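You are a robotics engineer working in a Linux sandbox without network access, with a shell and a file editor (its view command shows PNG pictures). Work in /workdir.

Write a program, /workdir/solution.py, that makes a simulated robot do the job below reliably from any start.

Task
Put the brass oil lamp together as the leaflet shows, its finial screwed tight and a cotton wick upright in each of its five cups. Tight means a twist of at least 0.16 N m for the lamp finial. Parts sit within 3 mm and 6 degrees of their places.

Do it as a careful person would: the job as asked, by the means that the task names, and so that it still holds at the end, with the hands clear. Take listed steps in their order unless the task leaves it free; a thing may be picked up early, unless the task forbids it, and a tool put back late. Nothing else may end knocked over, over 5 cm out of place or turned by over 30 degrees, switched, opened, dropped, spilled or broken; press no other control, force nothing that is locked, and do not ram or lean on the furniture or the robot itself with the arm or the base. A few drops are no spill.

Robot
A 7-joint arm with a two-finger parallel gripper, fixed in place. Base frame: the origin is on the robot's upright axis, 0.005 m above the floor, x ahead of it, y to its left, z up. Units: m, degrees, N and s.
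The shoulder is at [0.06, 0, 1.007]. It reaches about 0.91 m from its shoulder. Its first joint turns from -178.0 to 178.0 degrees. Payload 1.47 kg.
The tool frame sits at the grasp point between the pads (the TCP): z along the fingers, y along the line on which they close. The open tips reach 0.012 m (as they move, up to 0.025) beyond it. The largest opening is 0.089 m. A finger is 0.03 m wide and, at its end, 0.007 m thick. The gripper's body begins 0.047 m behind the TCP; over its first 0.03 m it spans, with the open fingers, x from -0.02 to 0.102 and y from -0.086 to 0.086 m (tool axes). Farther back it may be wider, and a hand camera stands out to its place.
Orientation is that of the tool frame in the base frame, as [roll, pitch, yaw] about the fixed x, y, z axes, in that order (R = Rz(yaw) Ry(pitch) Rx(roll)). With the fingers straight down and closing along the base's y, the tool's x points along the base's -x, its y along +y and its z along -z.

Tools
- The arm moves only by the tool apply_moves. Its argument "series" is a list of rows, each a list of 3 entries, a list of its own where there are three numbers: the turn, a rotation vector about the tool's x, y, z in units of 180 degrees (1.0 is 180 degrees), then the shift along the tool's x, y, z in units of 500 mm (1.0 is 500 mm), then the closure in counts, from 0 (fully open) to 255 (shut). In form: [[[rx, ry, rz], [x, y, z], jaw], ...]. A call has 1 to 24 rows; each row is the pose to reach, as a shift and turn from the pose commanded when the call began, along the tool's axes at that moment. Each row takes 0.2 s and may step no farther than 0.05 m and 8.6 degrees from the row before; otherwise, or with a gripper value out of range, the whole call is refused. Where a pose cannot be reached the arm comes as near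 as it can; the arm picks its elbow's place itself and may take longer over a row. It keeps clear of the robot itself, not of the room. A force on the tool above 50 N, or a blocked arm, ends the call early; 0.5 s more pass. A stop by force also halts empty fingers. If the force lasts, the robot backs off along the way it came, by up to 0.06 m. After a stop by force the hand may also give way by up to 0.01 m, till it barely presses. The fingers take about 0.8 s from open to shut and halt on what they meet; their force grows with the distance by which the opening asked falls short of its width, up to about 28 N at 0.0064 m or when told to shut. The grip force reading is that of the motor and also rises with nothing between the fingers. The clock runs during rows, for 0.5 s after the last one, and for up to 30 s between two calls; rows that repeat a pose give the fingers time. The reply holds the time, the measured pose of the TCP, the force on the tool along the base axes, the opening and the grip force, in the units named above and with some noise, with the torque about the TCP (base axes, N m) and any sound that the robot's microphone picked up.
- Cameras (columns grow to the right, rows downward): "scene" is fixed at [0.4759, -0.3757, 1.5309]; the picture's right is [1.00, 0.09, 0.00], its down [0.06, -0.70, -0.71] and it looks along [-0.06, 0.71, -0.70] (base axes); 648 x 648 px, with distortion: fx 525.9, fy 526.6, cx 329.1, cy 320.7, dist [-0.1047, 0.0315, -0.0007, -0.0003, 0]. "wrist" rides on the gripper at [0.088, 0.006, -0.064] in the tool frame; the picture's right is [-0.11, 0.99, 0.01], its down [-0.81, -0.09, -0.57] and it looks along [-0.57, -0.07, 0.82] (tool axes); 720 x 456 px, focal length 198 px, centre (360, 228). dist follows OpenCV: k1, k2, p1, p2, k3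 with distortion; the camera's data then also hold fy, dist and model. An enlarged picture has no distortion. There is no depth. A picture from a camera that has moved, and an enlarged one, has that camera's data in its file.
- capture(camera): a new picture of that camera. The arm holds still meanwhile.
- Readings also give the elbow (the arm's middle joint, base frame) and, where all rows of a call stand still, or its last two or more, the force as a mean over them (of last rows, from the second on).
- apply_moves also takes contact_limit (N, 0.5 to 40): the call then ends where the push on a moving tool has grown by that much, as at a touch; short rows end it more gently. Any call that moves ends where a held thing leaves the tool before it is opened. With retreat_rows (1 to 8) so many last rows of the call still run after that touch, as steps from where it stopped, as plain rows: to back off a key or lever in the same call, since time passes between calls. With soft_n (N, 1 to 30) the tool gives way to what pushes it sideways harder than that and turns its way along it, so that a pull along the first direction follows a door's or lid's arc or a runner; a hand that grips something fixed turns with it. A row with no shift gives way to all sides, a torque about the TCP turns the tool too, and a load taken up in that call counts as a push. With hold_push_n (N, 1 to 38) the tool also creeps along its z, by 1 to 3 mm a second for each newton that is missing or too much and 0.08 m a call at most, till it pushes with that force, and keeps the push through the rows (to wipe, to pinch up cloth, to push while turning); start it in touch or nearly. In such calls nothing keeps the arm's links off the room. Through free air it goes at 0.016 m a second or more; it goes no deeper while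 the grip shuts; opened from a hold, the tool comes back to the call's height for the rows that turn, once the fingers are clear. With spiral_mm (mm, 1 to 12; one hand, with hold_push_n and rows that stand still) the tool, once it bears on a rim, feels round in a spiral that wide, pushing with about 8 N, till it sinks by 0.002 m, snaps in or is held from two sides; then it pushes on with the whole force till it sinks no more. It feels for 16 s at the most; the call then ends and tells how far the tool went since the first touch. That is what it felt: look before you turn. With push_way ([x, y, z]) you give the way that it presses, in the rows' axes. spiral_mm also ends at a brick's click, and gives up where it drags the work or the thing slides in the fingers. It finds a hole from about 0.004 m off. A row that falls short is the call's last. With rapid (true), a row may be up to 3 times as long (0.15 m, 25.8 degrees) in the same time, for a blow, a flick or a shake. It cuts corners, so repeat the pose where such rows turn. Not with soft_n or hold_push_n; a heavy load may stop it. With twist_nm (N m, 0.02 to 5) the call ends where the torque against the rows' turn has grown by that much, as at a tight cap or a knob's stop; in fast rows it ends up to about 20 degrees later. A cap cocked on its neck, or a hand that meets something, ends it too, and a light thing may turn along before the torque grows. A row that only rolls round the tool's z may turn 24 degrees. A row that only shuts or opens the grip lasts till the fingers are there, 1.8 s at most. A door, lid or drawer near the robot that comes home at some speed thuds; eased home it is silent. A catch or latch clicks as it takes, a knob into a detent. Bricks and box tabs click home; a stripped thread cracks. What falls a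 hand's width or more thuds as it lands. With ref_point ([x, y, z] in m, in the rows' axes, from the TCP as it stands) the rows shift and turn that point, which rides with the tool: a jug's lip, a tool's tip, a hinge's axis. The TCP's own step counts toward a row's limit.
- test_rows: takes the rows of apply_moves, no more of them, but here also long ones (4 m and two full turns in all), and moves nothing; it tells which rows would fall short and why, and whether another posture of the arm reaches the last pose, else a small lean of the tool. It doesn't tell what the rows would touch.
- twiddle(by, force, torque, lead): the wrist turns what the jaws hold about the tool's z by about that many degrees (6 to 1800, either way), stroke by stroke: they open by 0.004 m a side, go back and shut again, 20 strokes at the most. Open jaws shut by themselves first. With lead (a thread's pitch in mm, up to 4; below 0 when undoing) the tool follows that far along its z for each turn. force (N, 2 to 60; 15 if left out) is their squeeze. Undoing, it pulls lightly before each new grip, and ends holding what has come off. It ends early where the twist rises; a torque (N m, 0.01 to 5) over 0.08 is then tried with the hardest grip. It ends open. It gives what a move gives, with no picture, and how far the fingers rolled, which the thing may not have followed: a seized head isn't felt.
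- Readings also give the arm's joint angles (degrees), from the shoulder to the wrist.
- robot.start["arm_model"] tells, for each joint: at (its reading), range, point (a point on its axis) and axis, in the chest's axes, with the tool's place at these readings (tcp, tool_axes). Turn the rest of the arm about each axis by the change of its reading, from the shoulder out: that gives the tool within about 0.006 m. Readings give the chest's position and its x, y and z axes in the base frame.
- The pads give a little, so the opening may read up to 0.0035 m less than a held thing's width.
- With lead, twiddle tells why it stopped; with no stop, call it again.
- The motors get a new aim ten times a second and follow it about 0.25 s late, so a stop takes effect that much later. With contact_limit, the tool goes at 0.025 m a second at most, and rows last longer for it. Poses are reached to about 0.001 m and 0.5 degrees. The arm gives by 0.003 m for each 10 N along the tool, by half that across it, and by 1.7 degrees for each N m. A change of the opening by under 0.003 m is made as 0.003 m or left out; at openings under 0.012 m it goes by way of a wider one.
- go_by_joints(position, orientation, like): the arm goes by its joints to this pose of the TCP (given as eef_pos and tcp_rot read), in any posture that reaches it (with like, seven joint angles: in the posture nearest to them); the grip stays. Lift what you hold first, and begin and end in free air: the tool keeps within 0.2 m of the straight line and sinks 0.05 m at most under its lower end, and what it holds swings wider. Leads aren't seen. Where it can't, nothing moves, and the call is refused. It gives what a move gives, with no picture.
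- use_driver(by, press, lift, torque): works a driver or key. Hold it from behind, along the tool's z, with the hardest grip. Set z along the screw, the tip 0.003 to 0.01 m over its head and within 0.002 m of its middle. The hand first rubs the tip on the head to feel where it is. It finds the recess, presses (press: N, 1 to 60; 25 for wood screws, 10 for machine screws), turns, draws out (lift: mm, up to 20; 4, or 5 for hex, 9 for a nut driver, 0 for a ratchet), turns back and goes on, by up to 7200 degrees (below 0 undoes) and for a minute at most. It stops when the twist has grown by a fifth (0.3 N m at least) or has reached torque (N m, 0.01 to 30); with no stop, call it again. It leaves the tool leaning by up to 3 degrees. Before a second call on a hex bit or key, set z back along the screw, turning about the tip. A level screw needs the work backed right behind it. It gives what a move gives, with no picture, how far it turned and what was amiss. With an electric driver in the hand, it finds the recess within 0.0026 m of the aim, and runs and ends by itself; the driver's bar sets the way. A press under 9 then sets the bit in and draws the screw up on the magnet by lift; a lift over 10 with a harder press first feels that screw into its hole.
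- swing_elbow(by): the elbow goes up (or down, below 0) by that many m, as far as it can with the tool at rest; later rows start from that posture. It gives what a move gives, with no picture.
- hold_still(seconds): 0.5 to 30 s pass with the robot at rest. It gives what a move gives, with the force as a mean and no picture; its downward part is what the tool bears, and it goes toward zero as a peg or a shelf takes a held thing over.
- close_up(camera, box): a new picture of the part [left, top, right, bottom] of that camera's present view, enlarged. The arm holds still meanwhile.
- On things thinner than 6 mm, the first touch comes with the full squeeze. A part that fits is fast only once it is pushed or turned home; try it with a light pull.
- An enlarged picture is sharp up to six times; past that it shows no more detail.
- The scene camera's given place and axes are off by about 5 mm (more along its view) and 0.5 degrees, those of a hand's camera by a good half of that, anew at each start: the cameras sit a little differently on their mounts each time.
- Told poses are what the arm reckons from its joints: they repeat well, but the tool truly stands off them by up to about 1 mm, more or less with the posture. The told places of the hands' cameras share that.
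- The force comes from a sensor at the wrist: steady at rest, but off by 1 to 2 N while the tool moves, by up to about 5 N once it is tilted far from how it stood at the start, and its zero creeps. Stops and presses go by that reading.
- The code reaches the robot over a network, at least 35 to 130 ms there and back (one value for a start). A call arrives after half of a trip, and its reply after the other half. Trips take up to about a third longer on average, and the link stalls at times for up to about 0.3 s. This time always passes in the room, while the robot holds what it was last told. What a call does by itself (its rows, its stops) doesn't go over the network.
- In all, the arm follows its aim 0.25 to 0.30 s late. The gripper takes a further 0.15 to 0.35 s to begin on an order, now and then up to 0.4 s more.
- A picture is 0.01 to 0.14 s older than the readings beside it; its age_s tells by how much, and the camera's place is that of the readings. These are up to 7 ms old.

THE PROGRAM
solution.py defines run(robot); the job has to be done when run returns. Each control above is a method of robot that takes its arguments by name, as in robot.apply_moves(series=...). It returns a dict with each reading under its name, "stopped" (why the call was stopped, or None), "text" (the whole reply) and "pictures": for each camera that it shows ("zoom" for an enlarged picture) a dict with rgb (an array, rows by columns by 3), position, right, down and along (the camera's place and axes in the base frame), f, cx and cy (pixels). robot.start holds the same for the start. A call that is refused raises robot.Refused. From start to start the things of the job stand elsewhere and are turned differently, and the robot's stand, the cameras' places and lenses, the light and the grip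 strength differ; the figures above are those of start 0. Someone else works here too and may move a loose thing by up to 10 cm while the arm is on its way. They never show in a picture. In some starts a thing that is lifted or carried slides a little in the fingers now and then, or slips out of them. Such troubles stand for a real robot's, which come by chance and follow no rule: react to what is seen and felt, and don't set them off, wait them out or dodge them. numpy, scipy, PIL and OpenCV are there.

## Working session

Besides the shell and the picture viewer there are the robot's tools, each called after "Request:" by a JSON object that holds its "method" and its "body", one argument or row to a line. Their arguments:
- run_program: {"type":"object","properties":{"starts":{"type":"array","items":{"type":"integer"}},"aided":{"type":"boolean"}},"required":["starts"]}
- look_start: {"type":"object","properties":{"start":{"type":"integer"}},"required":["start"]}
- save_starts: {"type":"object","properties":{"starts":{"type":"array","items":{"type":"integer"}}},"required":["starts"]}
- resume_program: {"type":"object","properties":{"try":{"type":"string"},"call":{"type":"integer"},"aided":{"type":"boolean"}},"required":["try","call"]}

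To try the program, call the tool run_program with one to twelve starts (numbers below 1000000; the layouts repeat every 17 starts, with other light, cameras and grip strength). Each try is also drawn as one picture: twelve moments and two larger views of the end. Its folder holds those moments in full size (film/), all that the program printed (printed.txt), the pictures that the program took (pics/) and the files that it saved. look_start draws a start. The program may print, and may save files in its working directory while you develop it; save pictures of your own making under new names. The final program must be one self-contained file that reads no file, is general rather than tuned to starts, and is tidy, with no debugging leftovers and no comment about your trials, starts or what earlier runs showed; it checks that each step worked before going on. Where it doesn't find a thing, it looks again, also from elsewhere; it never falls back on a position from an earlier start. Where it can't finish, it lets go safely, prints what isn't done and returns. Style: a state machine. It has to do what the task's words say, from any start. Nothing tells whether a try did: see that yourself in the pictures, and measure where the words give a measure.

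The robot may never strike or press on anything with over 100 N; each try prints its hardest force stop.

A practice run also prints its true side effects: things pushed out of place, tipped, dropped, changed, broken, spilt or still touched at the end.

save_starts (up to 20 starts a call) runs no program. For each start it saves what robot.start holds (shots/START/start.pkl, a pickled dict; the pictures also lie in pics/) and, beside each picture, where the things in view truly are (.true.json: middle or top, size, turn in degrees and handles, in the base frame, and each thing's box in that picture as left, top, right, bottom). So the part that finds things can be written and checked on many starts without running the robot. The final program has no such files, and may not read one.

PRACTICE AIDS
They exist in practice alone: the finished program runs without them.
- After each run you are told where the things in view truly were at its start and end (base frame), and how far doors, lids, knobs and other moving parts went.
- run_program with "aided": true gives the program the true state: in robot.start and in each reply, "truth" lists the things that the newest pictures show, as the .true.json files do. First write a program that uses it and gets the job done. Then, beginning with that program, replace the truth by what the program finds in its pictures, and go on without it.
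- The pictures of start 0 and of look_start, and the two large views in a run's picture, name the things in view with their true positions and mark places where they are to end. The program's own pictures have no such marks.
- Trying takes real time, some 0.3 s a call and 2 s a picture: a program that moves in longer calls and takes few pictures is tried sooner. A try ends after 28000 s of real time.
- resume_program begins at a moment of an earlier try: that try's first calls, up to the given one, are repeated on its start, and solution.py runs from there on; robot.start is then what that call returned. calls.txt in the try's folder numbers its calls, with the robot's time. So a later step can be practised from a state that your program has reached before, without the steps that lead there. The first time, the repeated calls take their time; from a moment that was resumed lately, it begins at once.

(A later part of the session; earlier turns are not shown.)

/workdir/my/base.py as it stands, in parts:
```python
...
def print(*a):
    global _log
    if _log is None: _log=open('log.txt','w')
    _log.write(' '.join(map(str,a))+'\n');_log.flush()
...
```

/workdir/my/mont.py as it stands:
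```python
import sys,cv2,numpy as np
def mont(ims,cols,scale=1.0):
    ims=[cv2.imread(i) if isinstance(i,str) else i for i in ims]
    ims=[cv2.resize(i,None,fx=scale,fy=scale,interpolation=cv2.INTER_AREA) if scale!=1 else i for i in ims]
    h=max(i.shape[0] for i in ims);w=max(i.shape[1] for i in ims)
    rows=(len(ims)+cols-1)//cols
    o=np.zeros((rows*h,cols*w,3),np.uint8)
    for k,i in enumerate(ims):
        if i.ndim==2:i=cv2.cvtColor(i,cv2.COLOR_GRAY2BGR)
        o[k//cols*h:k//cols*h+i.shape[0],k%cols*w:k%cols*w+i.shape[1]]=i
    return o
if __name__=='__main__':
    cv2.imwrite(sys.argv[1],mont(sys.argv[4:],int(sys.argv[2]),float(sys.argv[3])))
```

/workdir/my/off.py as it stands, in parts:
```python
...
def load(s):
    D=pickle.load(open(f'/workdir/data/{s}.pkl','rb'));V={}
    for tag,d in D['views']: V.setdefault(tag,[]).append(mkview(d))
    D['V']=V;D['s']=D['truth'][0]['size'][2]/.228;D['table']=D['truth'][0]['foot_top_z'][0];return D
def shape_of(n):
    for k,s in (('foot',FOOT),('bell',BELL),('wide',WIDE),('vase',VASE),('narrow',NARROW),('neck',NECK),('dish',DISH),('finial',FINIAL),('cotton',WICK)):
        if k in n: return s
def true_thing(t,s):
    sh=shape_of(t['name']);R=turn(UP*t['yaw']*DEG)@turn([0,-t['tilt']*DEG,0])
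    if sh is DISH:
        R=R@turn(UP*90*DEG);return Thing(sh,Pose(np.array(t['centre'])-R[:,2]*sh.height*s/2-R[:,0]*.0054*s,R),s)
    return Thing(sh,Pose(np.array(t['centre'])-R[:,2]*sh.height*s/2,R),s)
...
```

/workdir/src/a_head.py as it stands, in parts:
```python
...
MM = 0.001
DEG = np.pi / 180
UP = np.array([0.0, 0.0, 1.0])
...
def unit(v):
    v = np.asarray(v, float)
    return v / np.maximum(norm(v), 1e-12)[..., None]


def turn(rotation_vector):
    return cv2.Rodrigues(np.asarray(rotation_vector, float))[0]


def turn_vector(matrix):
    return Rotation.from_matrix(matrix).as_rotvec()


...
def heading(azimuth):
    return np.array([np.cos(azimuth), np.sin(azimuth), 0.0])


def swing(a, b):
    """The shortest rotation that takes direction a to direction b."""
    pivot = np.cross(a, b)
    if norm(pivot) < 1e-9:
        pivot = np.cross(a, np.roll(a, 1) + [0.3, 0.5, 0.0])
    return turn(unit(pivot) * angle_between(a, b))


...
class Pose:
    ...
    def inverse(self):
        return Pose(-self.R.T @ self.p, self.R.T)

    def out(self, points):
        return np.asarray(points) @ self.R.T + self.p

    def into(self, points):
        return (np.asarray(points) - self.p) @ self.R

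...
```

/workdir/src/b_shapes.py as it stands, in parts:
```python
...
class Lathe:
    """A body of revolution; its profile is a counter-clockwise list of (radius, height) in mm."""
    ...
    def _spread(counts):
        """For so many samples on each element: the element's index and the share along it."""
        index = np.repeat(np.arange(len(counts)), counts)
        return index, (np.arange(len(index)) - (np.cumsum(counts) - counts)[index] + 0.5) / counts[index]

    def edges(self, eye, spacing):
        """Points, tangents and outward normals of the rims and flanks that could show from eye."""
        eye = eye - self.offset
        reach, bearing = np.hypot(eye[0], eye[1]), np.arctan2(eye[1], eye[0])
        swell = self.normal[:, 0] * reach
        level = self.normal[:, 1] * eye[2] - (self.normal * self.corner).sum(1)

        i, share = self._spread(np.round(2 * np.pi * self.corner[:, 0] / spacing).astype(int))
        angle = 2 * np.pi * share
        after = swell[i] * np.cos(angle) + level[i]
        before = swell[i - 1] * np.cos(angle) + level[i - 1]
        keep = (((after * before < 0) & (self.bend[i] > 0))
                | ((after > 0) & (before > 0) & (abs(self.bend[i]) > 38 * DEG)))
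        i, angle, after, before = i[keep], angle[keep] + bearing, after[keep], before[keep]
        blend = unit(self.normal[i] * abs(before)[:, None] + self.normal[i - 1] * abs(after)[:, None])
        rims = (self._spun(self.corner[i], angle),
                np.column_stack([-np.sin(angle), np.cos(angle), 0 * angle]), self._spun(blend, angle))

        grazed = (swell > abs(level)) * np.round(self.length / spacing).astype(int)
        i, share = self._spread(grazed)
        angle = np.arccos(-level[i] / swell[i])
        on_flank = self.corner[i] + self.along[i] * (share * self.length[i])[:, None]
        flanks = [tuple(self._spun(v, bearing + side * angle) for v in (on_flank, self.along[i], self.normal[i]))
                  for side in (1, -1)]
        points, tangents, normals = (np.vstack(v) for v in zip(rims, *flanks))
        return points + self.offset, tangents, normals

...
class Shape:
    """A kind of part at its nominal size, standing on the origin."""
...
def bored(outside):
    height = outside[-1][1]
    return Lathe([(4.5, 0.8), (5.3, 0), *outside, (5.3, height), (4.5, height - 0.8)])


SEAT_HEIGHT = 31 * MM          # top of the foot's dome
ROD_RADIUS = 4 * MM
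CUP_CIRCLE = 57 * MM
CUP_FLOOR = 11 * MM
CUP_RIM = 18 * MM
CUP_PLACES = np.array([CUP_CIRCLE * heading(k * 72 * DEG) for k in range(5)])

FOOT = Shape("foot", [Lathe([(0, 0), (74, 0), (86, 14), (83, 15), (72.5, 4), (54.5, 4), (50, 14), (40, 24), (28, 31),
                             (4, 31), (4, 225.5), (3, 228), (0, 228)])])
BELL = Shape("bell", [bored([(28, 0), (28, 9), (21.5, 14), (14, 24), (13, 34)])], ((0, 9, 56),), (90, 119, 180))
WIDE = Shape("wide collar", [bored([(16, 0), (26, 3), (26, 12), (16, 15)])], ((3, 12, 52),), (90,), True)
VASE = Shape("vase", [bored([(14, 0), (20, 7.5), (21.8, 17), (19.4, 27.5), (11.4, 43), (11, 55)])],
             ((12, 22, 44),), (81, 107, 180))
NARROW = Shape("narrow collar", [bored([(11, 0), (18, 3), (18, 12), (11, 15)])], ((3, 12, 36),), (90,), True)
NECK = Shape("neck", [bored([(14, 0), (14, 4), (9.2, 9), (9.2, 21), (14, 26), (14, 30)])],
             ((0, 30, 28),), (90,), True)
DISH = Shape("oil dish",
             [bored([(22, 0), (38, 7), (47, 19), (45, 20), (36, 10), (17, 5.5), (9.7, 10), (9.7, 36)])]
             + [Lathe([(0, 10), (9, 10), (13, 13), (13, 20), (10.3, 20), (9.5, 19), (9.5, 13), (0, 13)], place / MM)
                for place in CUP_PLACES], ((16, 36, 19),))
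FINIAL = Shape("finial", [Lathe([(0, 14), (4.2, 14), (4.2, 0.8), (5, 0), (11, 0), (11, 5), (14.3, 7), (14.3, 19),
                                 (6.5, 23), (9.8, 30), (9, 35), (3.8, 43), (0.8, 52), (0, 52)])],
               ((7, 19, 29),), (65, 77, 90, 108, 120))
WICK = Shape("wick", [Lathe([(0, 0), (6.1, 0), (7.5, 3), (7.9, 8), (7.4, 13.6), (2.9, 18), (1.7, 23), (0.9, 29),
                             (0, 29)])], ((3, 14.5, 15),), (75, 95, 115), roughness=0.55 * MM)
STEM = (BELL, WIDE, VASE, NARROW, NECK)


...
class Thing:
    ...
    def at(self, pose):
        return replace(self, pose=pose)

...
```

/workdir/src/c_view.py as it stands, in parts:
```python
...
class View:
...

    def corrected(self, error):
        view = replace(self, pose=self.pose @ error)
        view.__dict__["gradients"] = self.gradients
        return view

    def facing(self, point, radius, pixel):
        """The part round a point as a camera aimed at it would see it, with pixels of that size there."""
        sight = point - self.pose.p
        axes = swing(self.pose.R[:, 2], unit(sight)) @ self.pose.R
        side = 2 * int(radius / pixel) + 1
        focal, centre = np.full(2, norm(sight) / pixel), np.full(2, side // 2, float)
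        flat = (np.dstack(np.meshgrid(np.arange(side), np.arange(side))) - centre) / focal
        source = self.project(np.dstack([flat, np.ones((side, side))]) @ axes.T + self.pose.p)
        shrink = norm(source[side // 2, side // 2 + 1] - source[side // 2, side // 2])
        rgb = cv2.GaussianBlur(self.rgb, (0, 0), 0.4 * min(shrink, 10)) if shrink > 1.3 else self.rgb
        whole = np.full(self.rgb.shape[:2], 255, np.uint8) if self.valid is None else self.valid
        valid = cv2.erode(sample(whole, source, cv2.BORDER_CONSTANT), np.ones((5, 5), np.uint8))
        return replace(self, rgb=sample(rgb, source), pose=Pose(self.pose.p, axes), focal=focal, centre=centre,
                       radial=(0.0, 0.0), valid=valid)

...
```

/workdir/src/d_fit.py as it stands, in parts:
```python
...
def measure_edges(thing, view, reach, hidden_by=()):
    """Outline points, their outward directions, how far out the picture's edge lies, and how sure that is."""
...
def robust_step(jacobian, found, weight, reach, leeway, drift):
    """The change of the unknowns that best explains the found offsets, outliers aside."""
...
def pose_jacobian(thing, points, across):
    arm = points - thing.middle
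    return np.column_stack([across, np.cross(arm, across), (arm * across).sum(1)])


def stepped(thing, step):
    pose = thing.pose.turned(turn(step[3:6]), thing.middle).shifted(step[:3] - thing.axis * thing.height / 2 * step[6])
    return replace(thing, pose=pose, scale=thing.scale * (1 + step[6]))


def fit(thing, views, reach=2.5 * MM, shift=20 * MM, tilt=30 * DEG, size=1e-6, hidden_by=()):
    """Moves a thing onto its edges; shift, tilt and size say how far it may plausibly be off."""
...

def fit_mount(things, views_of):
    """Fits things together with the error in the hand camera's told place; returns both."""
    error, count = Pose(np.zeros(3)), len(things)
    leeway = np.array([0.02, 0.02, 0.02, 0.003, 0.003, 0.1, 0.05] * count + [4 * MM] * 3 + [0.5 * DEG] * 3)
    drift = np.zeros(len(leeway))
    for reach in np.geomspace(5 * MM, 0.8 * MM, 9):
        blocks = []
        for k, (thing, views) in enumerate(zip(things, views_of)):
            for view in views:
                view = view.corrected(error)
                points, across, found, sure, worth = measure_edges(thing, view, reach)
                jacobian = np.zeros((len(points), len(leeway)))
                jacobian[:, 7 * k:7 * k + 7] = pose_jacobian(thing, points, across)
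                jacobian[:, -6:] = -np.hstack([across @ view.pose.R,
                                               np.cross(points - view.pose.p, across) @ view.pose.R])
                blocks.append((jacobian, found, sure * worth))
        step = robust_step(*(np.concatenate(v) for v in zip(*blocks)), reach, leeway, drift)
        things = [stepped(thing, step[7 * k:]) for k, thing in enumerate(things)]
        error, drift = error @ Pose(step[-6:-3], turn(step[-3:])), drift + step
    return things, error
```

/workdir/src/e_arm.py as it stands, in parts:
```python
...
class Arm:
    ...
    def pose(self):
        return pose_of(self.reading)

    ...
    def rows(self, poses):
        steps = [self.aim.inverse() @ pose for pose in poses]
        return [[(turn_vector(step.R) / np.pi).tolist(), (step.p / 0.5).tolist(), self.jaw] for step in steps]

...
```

View /workdir/my/a.png

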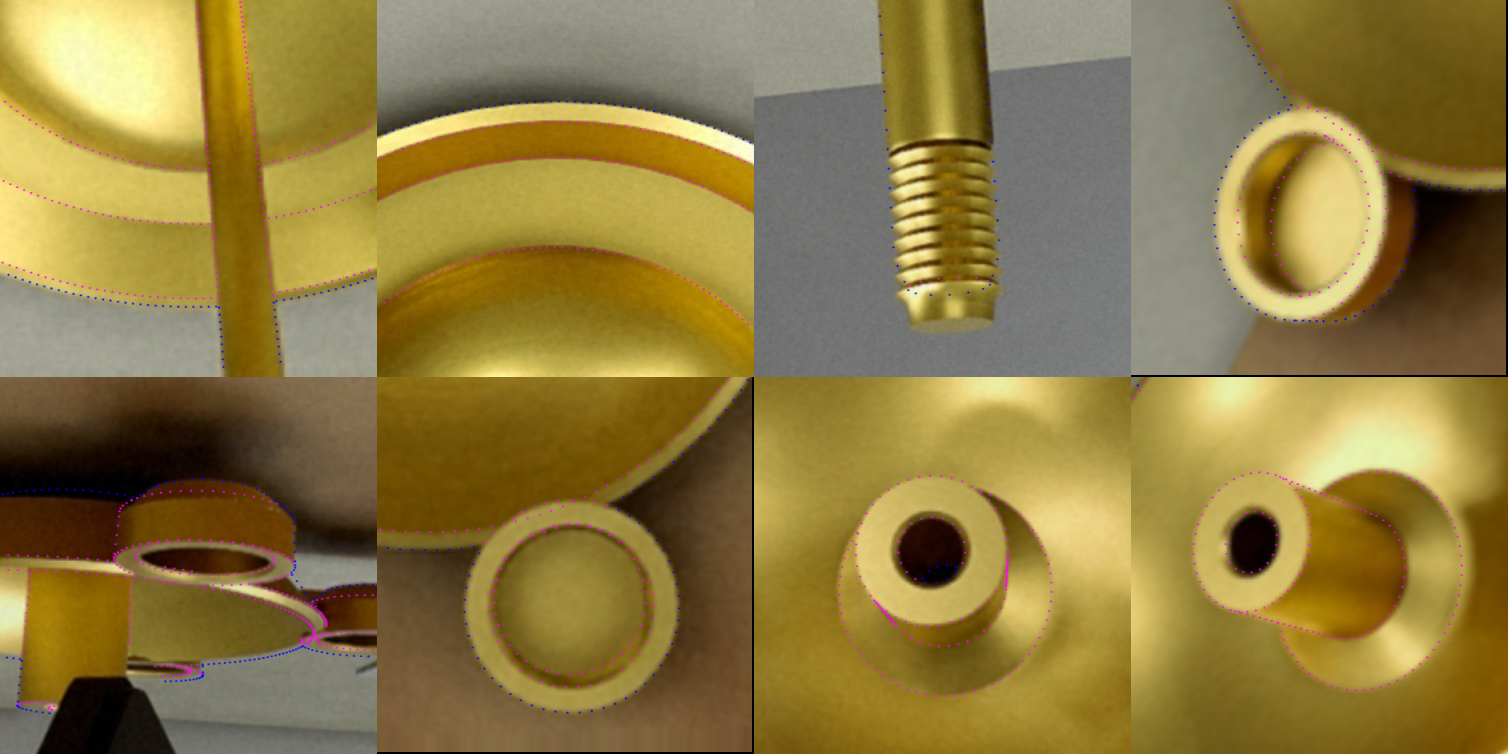

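```bash
cd /workdir; python3 - <<'E'
s=open('/workdir/src/b_shapes.py').read()
a=s.index("SEAT_HEIGHT =");b=s.index("STEM = (")
s=s[:a]+'''SEAT_HEIGHT = 31 * MM          # top of the foot's dome
ROD_RADIUS = 4 * MM
CUP_CIRCLE = 56.8 * MM
CUP_FLOOR = 13 * MM
CUP_RIM = 19.5 * MM
CUP_PLACES = np.array([CUP_CIRCLE * heading(k * 72 * DEG) for k in range(5)])

FOOT = Shape("foot", [Lathe([(0, 0), (74, 0), (86.1, 13), (82.7, 15), (72.2, 5), (54, 5), (51, 14.5), (40, 24),
                             (28, 31), (3.9, 31), (3.9, 225.5), (3, 228), (0, 228)])])
BELL = Shape("bell", [bored([(28, 0), (28, 8.6), (21.6, 14), (13.3, 24), (13.3, 34)])],
             ((24, 34, 26.6), (0, 8.6, 56)), (90, 119, 180))
WIDE = Shape("wide collar", [bored([(15.8, 0), (26, 3), (26, 12), (15.8, 15)])], ((3, 12, 52),), (90,), True)
VASE = Shape("vase", [bored([(14, 0), (20, 7.2), (21.8, 16.5), (19.5, 27), (11.2, 43), (11.2, 55)])],
             ((43, 55, 22.4), (13, 20, 43.6)), (107, 180))
NARROW = Shape("narrow collar", [bored([(11.2, 0), (18, 3), (18, 12), (11.2, 15)])], ((3, 12, 36),), (90,), True)
NECK = Shape("neck", [bored([(14, 0), (14, 4), (9.2, 9), (9.2, 21), (14, 26), (14, 30)])],
             ((0, 30, 28),), (90,), True)
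DISH = Shape("oil dish",
             [bored([(22, 0), (38, 6), (47.1, 18.4), (44.8, 20), (36, 10), (16.8, 5), (10, 9.5), (10, 36)])]
             + [Lathe([(0, 8), (9, 8), (13.1, 12), (13.1, 19.5), (10.1, 19.5), (9.7, 13), (0, 13)], place / MM)
                for place in CUP_PLACES], ((16, 36, 20),))
FINIAL = Shape("finial", [Lathe([(0, 14), (4.2, 14), (4.2, 0.8), (5, 0), (10.8, 0), (10.8, 4.2), (14.2, 7.9),
                                 (14.2, 19), (6.7, 23.8), (9.8, 30.5), (9.2, 34.3), (3.7, 43), (0.8, 52), (0, 52)])],
               ((8, 19, 28.5),), (65, 77, 90, 108, 120))
WICK = Shape("wick", [Lathe([(0, 0), (6.2, 0), (7.6, 3.2), (8, 7.4), (7.5, 13.2), (3, 18.2), (1.7, 23), (0.9, 29),
                             (0, 29)])], ((3, 13.2, 15.5),), (75, 95, 115), roughness=0.55 * MM)
'''+s[b:]
s=s.replace("(5.3, 0), *outside, (5.3, height)","(5.1, 0), *outside, (5.1, height)")
s=s.replace("""        i, share = self._spread(np.round(2 * np.pi * self.corner[:, 0] / spacing).astype(int))
        angle = 2""","""        radii = self.corner[:, 0]
        i, share = self._spread(np.maximum(2 * np.pi * radii / spacing, np.minimum(radii * 8 / MM, 28)).astype(int))
        angle = 2""")
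open('/workdir/src/b_shapes.py','w').write(s)
E
cat > my/cal.py <<'E'
exec(open('my/off.py').read())
# single-view poses at the true scale, then a linear model of their errors
for s in range(0,18):
    D=load(s);M=Pose(*D['mount']);rows=[]
    for i,t in enumerate(D['truth']):
        sh=shape_of(t['name'])
        if sh in (None,FINIAL,WICK,DISH) or t['tilt']: continue
        t=true_thing(t,D['s'])
        for k,v in enumerate(D['V']['foot'] if sh is FOOT else D['V'][i]):
            V=[v,D['V']['tip'][k]] if sh is FOOT else [v.facing(t.middle,t.extent+.01,.3*MM)]
            u=fit(fit(t,V,6*MM,tilt=.001),V,1.5*MM,tilt=.003)
            if u.support>.6: rows.append((sh is FOOT,v,t.pose.p,u.pose.p,u.support,u.axis))
    def design(v,p):
        d=p-v.pose.p;R=v.pose.R
        return -np.c_[R,np.array([np.cross(R[:,j],d) for j in range(3)]).T,-R[:,2]*(d@R[:,2]),d]
    A=[];b=[]
    for f,v,p,q,_,_ in rows:
        d=unit(p-v.pose.p);W=np.eye(3)-np.outer(d,d)*(.5 if f else .85)
        A.append(W@design(v,p));b.append(W@(q-p))
    A=np.vstack(A);b=np.concatenate(b);o=''
    for cols in ([0,1,2,3,4,5,7],range(8)):
        x=np.linalg.lstsq(A[:,cols],b,rcond=None)[0];o+=' | %s rms %.2f'%((x*1000).round(1),np.std(A[:,cols]@x-b)*1000)
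    print(s,len(rows),o,np.array([r[5][:2]/DEG for r in rows if r[0]]).std().round(2))
E
time python3 my/cal.py
```

```text
0 12  | [ 3.3 -3.4  1.4 -0.3 -7.7 -5.8 -0.1] rms 0.40 | [ 3.  -1.6  8.1  4.1 -6.9 -6.1 16.5  1.2] rms 0.38 0.04
1 14  | [ 0.8  2.8 -1.6 -3.3 -1.5  1.5 -0.4] rms 0.32 | [  0.5   1.8  -5.7  -5.7  -0.8   1.6 -10.2  -1.4] rms 0.31 0.03
2 13  | [ 5.2  0.2  2.6  3.4 -8.3  1.5 -0.9] rms 0.39 | [ 5.2  0.6  3.8  4.3 -8.2  1.4  2.9 -0.6] rms 0.39 0.03
3 12  | [-1.7  1.6 -2.2  3.1  2.4 -1.7  0.8] rms 0.52 | [-1.7  1.5 -2.9  2.7  2.4 -1.7 -1.7  0.7] rms 0.52 0.06
4 14  | [ 2.   0.5 -2.3 -3.5 -6.3 -0.9 -0.4] rms 0.38 | [  1.8  -1.   -8.7  -7.1  -5.6  -0.9 -15.8  -1.5] rms 0.37 0.07
5 12  | [ 2.3 -1.2  0.9 -1.2 -2.3  7.7 -2.9] rms 0.33 | [ 2.5 -1.8 -2.1 -2.6 -2.7  7.7 -7.5 -3.4] rms 0.32 0.06
6 14  | [ 2.7 -2.7 -1.7  2.5  2.3  1.5  0. ] rms 0.29 | [ 2.7 -2.8 -1.9  2.4  2.3  1.5 -0.6 -0. ] rms 0.29 0.04
7 12  | [ 0.5 -3.4  2.   0.  -1.2  3.8 -3.4] rms 0.32 | [ 0.3 -2.9  4.5  1.1 -0.7  3.8  6.2 -2.9] rms 0.31 0.04
8 12  | [ 1.6 -2.  -5.9 -5.6  0.8  3.6  0.7] rms 0.28 | [ 1.5 -2.8 -9.6 -7.3  0.9  3.6 -9.4 -0.2] rms 0.27 0.03
9 13  | [-1.3  2.   3.   6.5  4.2  1.9  0.7] rms 0.44 | [-1.3  2.5  5.5  7.7  4.2  1.8  6.2  1.1] rms 0.44 0.06
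10 14  | [ 3.1 -0.5 -0.4  1.5 -0.1  2.7 -1.1] rms 0.25 | [ 3.  -0.3  0.3  1.9 -0.   2.6  1.7 -1. ] rms 0.25 0.07
11 12  | [-2.4 -0.3 -5.1  0.  -4.6 -0.7  0.6] rms 0.34 | [-2.6 -0.9 -8.6 -1.4 -4.3 -0.5 -9.1 -0.3] rms 0.33 0.06
12 13  | [-1.1 -0.4 -0.9  5.6 -1.3 -0.6 -0.2] rms 0.27 | [-1.3  0.1  2.4  7.  -0.8 -0.6  8.5  0.6] rms 0.26 0.03
13 9  | [ 0.1 -0.6 -2.8  8.1  3.7 -3.4 -1.4] rms 0.52 | [ 0.1 -0.8 -4.6  7.5  3.8 -3.4 -4.4 -1.7] rms 0.52 0.01
14 12  | [ 0.5  3.9 -0.4  4.5  0.9  3.6 -3.2] rms 0.29 | [ 0.7  4.5  2.4  5.8  0.6  3.6  6.9 -2.6] rms 0.29 0.06
15 12  | [ 2.6 -2.8 -4.3 -5.1 -2.2 -2.8  1.3] rms 0.56 | [ 2.5 -3.2 -6.6 -5.8 -1.9 -2.7 -6.2  0.8] rms 0.56 0.04
16 13  | [-2.5  0.6 -3.2  2.2  1.2  3.2  0.5] rms 0.37 | [-2.6  0.3 -4.5  1.4  1.2  3.2 -3.3  0.2] rms 0.37 0.04
17 14  | [ 1.3 -1.9 -5.7 -4.3 -7.6 -6.5 -1.1] rms 0.67 | [ 1.4 -2.2 -6.8 -4.9 -7.8 -6.4 -2.8 -1.3] rms 0.67 0.05
real	0m20.496s
user	0m20.192s
sys	0m0.396s
```

```bash
cd /workdir; python3 - <<'E'
s=open('/workdir/src/d_fit.py').read()
a=s.index("def fit_mount")
s=s[:a]+'''def fit_mount(sightings):
    """From one thing, fitted apart in several views, finds its place and size together with the
    error in the hand camera's told place. sightings holds (thing, view) pairs."""
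    thing, error = sightings[0][0], Pose(np.zeros(3))
    thing = thing.at(Pose(thing.pose.p))
    marks = []
    for seen, view in sightings:
        points, across, found, sure, worth = measure_edges(seen, view, 0.6 * MM)
        weight = sure * worth * np.exp(-0.5 * (found / (0.4 * MM)) ** 2)
        marks.append((view, seen.pose.into(points) / seen.scale, view.pose.into(points + across * found[:, None]),
                      across @ view.pose.R, weight))
    leeway = np.array([0.1, 0.1, 0.1, 1e-5, 1e-5, 1e-5, 0.1] + [3 * MM] * 3 + [0.3 * DEG] * 3)
    drift = np.zeros(len(leeway))
    for _ in range(3):
        blocks = []
        for view, on_thing, in_camera, across, weight in marks:
            camera, points = view.pose @ error, thing.pose.out(on_thing * thing.scale)
            across = across @ camera.R.T
            jacobian = np.hstack([pose_jacobian(thing, points, across), -across @ camera.R,
                                  -np.cross(points - camera.p, across) @ camera.R])
            blocks.append((jacobian, ((camera.out(in_camera) - points) * across).sum(1), weight))
        step = robust_step(*(np.concatenate(v) for v in zip(*blocks)), 1.0, leeway, drift)
        thing, error, drift = stepped(thing, step), error @ Pose(step[7:10], turn(step[10:])), drift + step
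    return thing, error


'''
open('/workdir/src/d_fit.py','w').write(s)
s=open('/workdir/src/c_view.py').read()
a=s.index("    def corrected");b=s.index("    def facing")
open('/workdir/src/c_view.py','w').write(s[:a]+s[b:])
E
cat > my/cal.py <<'E'
exec(open('my/off.py').read())
C={}
for s in range(0,18):
    D=load(s);M=Pose(*D['mount']);t=true_thing(D['truth'][0],D['s']);S=[]
    for V in list(zip(D['V']['foot'],D['V']['tip']))+[D['V']['mid']]:
        u=fit(fit(t,V,6*MM,tilt=.001),V,1.5*MM,tilt=.01);S+=[(u,v) for v in V]
    f,err=fit_mount(S);E=[];sup=[];C[s]=(err.p,err.R,f.pose.p,f.scale)
    for i,tt in enumerate(D['truth']):
        sh=shape_of(tt['name'])
        if sh not in STEM+(DISH,) or tt['tilt']: continue
        u=true_thing(tt,f.scale);V=[replace(v,pose=v.pose@err).facing(u.middle,u.extent+.01,.3*MM) for v in D['V'][i]]
        w=fit(u,V);E.append(w.pose.p-u.pose.p);sup.append(w.support)
    tcp=M.inverse().p
    print(s,min(u.support for u,v in S).__round__(2),err.p*1000,turn_vector(err.R)*1000,'foot',(f.pose.p-t.pose.p)*1000,round(f.scale/D['s']*100,2),'parts',np.mean(E[:-1],0)*1000,(np.std(E[:-1],0)*1000).max().round(1),'dish',(E[-1]*1000).round(1),np.min(sup).round(2))
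pickle.dump(C,open('data/cal.pkl','wb'))
E
time python3 my/cal.py
```

```text
0 0.42 [  13.59 -108.99  324.  ] [-214.71   27.4   -22.02] foot [-0.4  -0.6  98.51] -5.57 parts [0. 0. 0.] 0.0 dish [0. 0. 0.] 0.0
1 0.51 [ -3.75 -36.16 106.69] [-30.18 -21.67  84.1 ] foot [ 0.11  1.28 26.98] 84.59 parts [-0.09 -0.85 -1.63] 2.7 dish [ 0.6 -0.9  1.9] 0.02
2 0.33 [  10.82 -100.    324.06] [-208.34    7.9    28.3 ] foot [-0.01 -0.14 96.52] -5.98 parts [0. 0. 0.] 0.0 dish [0. 0. 0.] 0.0
3 0.63 [-2.88 -3.91 20.13] [-1.4  -3.29 24.78] foot [-0.29 -0.74  3.3 ] 106.68 parts [0.25 0.33 0.49] 5.1 dish [ 0.2  0.4 -0.1] 0.06
4 0.72 [-15.1  -82.91 286.98] [-179.5   -20.3   231.85] foot [ 0.19 -0.   80.1 ] 25.22 parts [ 0. -0. -0.] 0.0 dish [0. 0. 0.] 0.0
5 0.52 [ 19.44 -91.42 329.05] [-224.08    5.9    51.14] foot [-0.34 -0.02 96.97] -6.35 parts [0. 0. 0.] 0.0 dish [0. 0. 0.] 0.0
6 0.59 [  0.08 -93.16 239.3 ] [-110.14  -17.85  194.78] foot [-0.05  0.86 68.67] 37.57 parts [-0.54 -0.1  -0.2 ] 1.1 dish [0. 0. 0.] 0.0
7 0.45 [  21.08 -114.79  328.02] [-211.51  -23.21   47.9 ] foot [ 0.34 -0.1  97.59] -6.14 parts [0. 0. 0.] 0.0 dish [0. 0. 0.] 0.0
8 0.38 [ 1.47 -7.05 23.11] [ 0.34 -5.8  30.67] foot [-0.44  0.75  5.52] 104.1 parts [ 0.27  0.79 -1.51] 2.2 dish [-2.3 -0.3  1.1] 0.05
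9 0.46 [  -1.3  -104.42  332.2 ] [-225.79   15.05  -54.06] foot [-0.54 -0.26 99.06] -5.2 parts [0. 0. 0.] 0.0 dish [0. 0. 0.] 0.0
10 0.72 [ 20.42 -64.82 332.77] [-232.33   -3.41  -20.83] foot [-0.52 -0.11 96.39] -7.18 parts [0. 0. 0.] 0.0 dish [0. 0. 0.] 0.0
11 0.68 [ -10.62 -102.57  330.92] [-234.27  -26.46   46.66] foot [-0.14 -0.17 97.  ] -7.78 parts [0. 0. 0.] 0.0 dish [0. 0. 0.] 0.0
12 0.49 [-1.41 -0.24 -4.85] [ 3.82  1.46 -7.17] foot [ 0.37  0.08 -3.95] 106.47 parts [0.4  0.07 1.84] 1.1 dish [ 0.7  0.6 -1.3] 0.2
13 0.44 [  2.47 -64.19 349.11] [-221.57    6.83   23.83] foot [  0.02  -0.31 100.32] -4.85 parts [0. 0. 0.] 0.0 dish [0. 0. 0.] 0.0
14 0.62 [-21.1  -85.01 338.91] [-232.16   33.58   65.13] foot [ 0.11 -0.47 93.06] 7.18 parts [0. 0. 0.] 0.0 dish [0. 0. 0.] 0.0
15 0.55 [  -3.09 -110.26  329.01] [-219.67   10.13  -60.85] foot [-0.02 -1.35 97.32] -7.2 parts [0. 0. 0.] 0.0 dish [0. 0. 0.] 0.0
16 0.52 [ -5.32 -63.84 349.31] [-229.21  -12.13    7.44] foot [ 0.03 -0.25 96.78] -0.18 parts [0. 0. 0.] 0.0 dish [0. 0. 0.] 0.0
17 0.58 [ 28.07 -56.38 337.26] [-213.67  -21.8   -40.85] foot [ 0.12  0.04 98.62] -6.29 parts [0. 0. 0.] 0.0 dish [0. 0. 0.] 0.0
real	0m15.975s
user	0m16.138s
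sys	0m0.264s
```

```bash
cd /workdir; python3 - <<'E'
s=open('/workdir/src/d_fit.py').read()
s=s.replace("""        marks.append((view, seen.pose.into(points) / seen.scale, view""","""        on_thing = Pose(seen.pose.p, swing(UP, seen.axis)).into(points) / seen.scale
        marks.append((view, on_thing, view""")
open('/workdir/src/d_fit.py','w').write(s)
E
time python3 my/cal.py
```

```text
0 0.42 [ 2.09 -2.86  0.37] [-1.56 -6.2  -2.37] foot [-0.54 -1.12 -1.6 ] 100.52 parts [ 0.27 -0.88  1.43] 0.3 dish [-0.1 -1.   2.4] 0.56
1 0.51 [ 0.69  2.09 -2.48] [-5.15 -1.62  2.09] foot [ 0.56  0.26 -0.87] 100.38 parts [-0.03  0.21  0.54] 0.3 dish [0.7 0.5 1.1] 0.62
2 0.33 [ 3.78 -0.36  2.12] [ 1.81 -5.88  7.88] foot [-0.48 -1.1  -0.36] 100.22 parts [ 0.16 -0.73 -0.03] 0.6 dish [-0.4 -1.4  1.2] 0.47
3 0.63 [-1.33  1.12 -0.85] [ 0.85  1.69 -2.61] foot [-0.06 -1.18  0.62] 99.64 parts [-0.45 -1.22 -0.87] 0.3 dish [-0.8 -1.4 -0.1] 0.67
4 0.72 [ 1.56  0.9  -0.71] [-1.43 -4.66 -1.75] foot [ 0.75 -0.59 -0.13] 99.68 parts [ 0.09 -0.35 -1.16] 0.5 dish [-0.1  0.2 -1. ] 0.54
5 0.52 [ 2.07 -0.99  0.28] [-1.26 -0.87  6.22] foot [ 0.59 -0.42 -0.26] 100.01 parts [ 0.11 -0.16  0.43] 0.5 dish [-0.1 -0.1  1.1] 0.66
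6 0.59 [ 3.08 -4.13 -3.13] [-0.86  1.36  0.03] foot [ 0.45  0.18 -0.34] 100.3 parts [-0.13  0.62  0.49] 0.4 dish [0.6 0.9 0.4] 0.72
7 0.45 [ 1.03 -2.6   0.16] [ 1.2  -2.54  1.23] foot [ 0.07  0.29 -0.23] 100.18 parts [0.44 0.72 1.53] 0.4 dish [0.3 0.6 2.4] 0.71
8 0.38 [ 1.62 -0.27 -4.4 ] [-1.99  1.5   1.6 ] foot [-0.32  0.17  0.5 ] 99.81 parts [-0.24 -0.62 -0.78] 0.5 dish [-1.6  0.   0.5] 0.57
9 0.46 [-0.28  1.21 -0.82] [ 0.1  -0.17  5.54] foot [-1.41 -0.21 -1.69] 101.16 parts [-0.78 -0.41  3.5 ] 0.9 dish [-0.2 -0.1  0.6] 0.37
10 0.72 [ 2.75 -1.97  0.41] [-1.92  1.34  2.35] foot [-0.17 -0.41 -0.49] 99.73 parts [-0.17 -0.28 -0.94] 0.4 dish [ 0.  -0.1 -0.8] 0.57
11 0.68 [-3.15 -0.66 -4.77] [-0.64 -3.96  5.56] foot [ 0.41 -0.09 -0.11] 100.0 parts [ 0.47 -1.15 -0.04] 0.6 dish [-1.  -0.4  0. ] 0.5
12 0.49 [-1.57 -1.43 -3.86] [ 2.01 -0.34  0.04] foot [ 0.37  0.07 -1.64] 100.88 parts [0.38 0.37 1.63] 0.5 dish [ 0.1 -0.   1.9] 0.59
13 0.44 [ 1.1  -0.69 -4.26] [ 5.8   0.78 -4.58] foot [ 0.01 -0.02 -1.67] 100.57 parts [-0.68 -0.96  1.14] 0.5 dish [-1.1  0.1  0.9] 0.55
14 0.62 [ 0.97  1.55 -1.12] [-1.23 -0.75  4.04] foot [ 0.1   0.77 -0.4 ] 99.76 parts [0.05 0.35 0.1 ] 0.3 dish [0.9 0.6 0.9] 0.55
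15 0.55 [ 1.25 -2.18 -5.07] [-2.72  2.79 -4.87] foot [ 1.27 -1.05 -1.39] 100.64 parts [0.99 0.46 0.34] 0.7 dish [1.2 0.7 0.5] 0.47
16 0.52 [-2.06 -0.24 -3.44] [-0.52 -0.52  1.51] foot [-0.1   0.6  -0.73] 100.22 parts [-0.61 -0.34  0.11] 0.4 dish [0.1 1.1 1. ] 0.62
17 0.58 [-0.27 -0.8  -4.87] [-1.35 -1.4  -1.94] foot [ 1.69 -0.75 -0.44] 99.92 parts [ 2.13 -0.52 -0.26] 0.4 dish [ 1.  -1.5  1.4] 0.64
real	0m19.782s
user	0m19.829s
sys	0m0.204s
```

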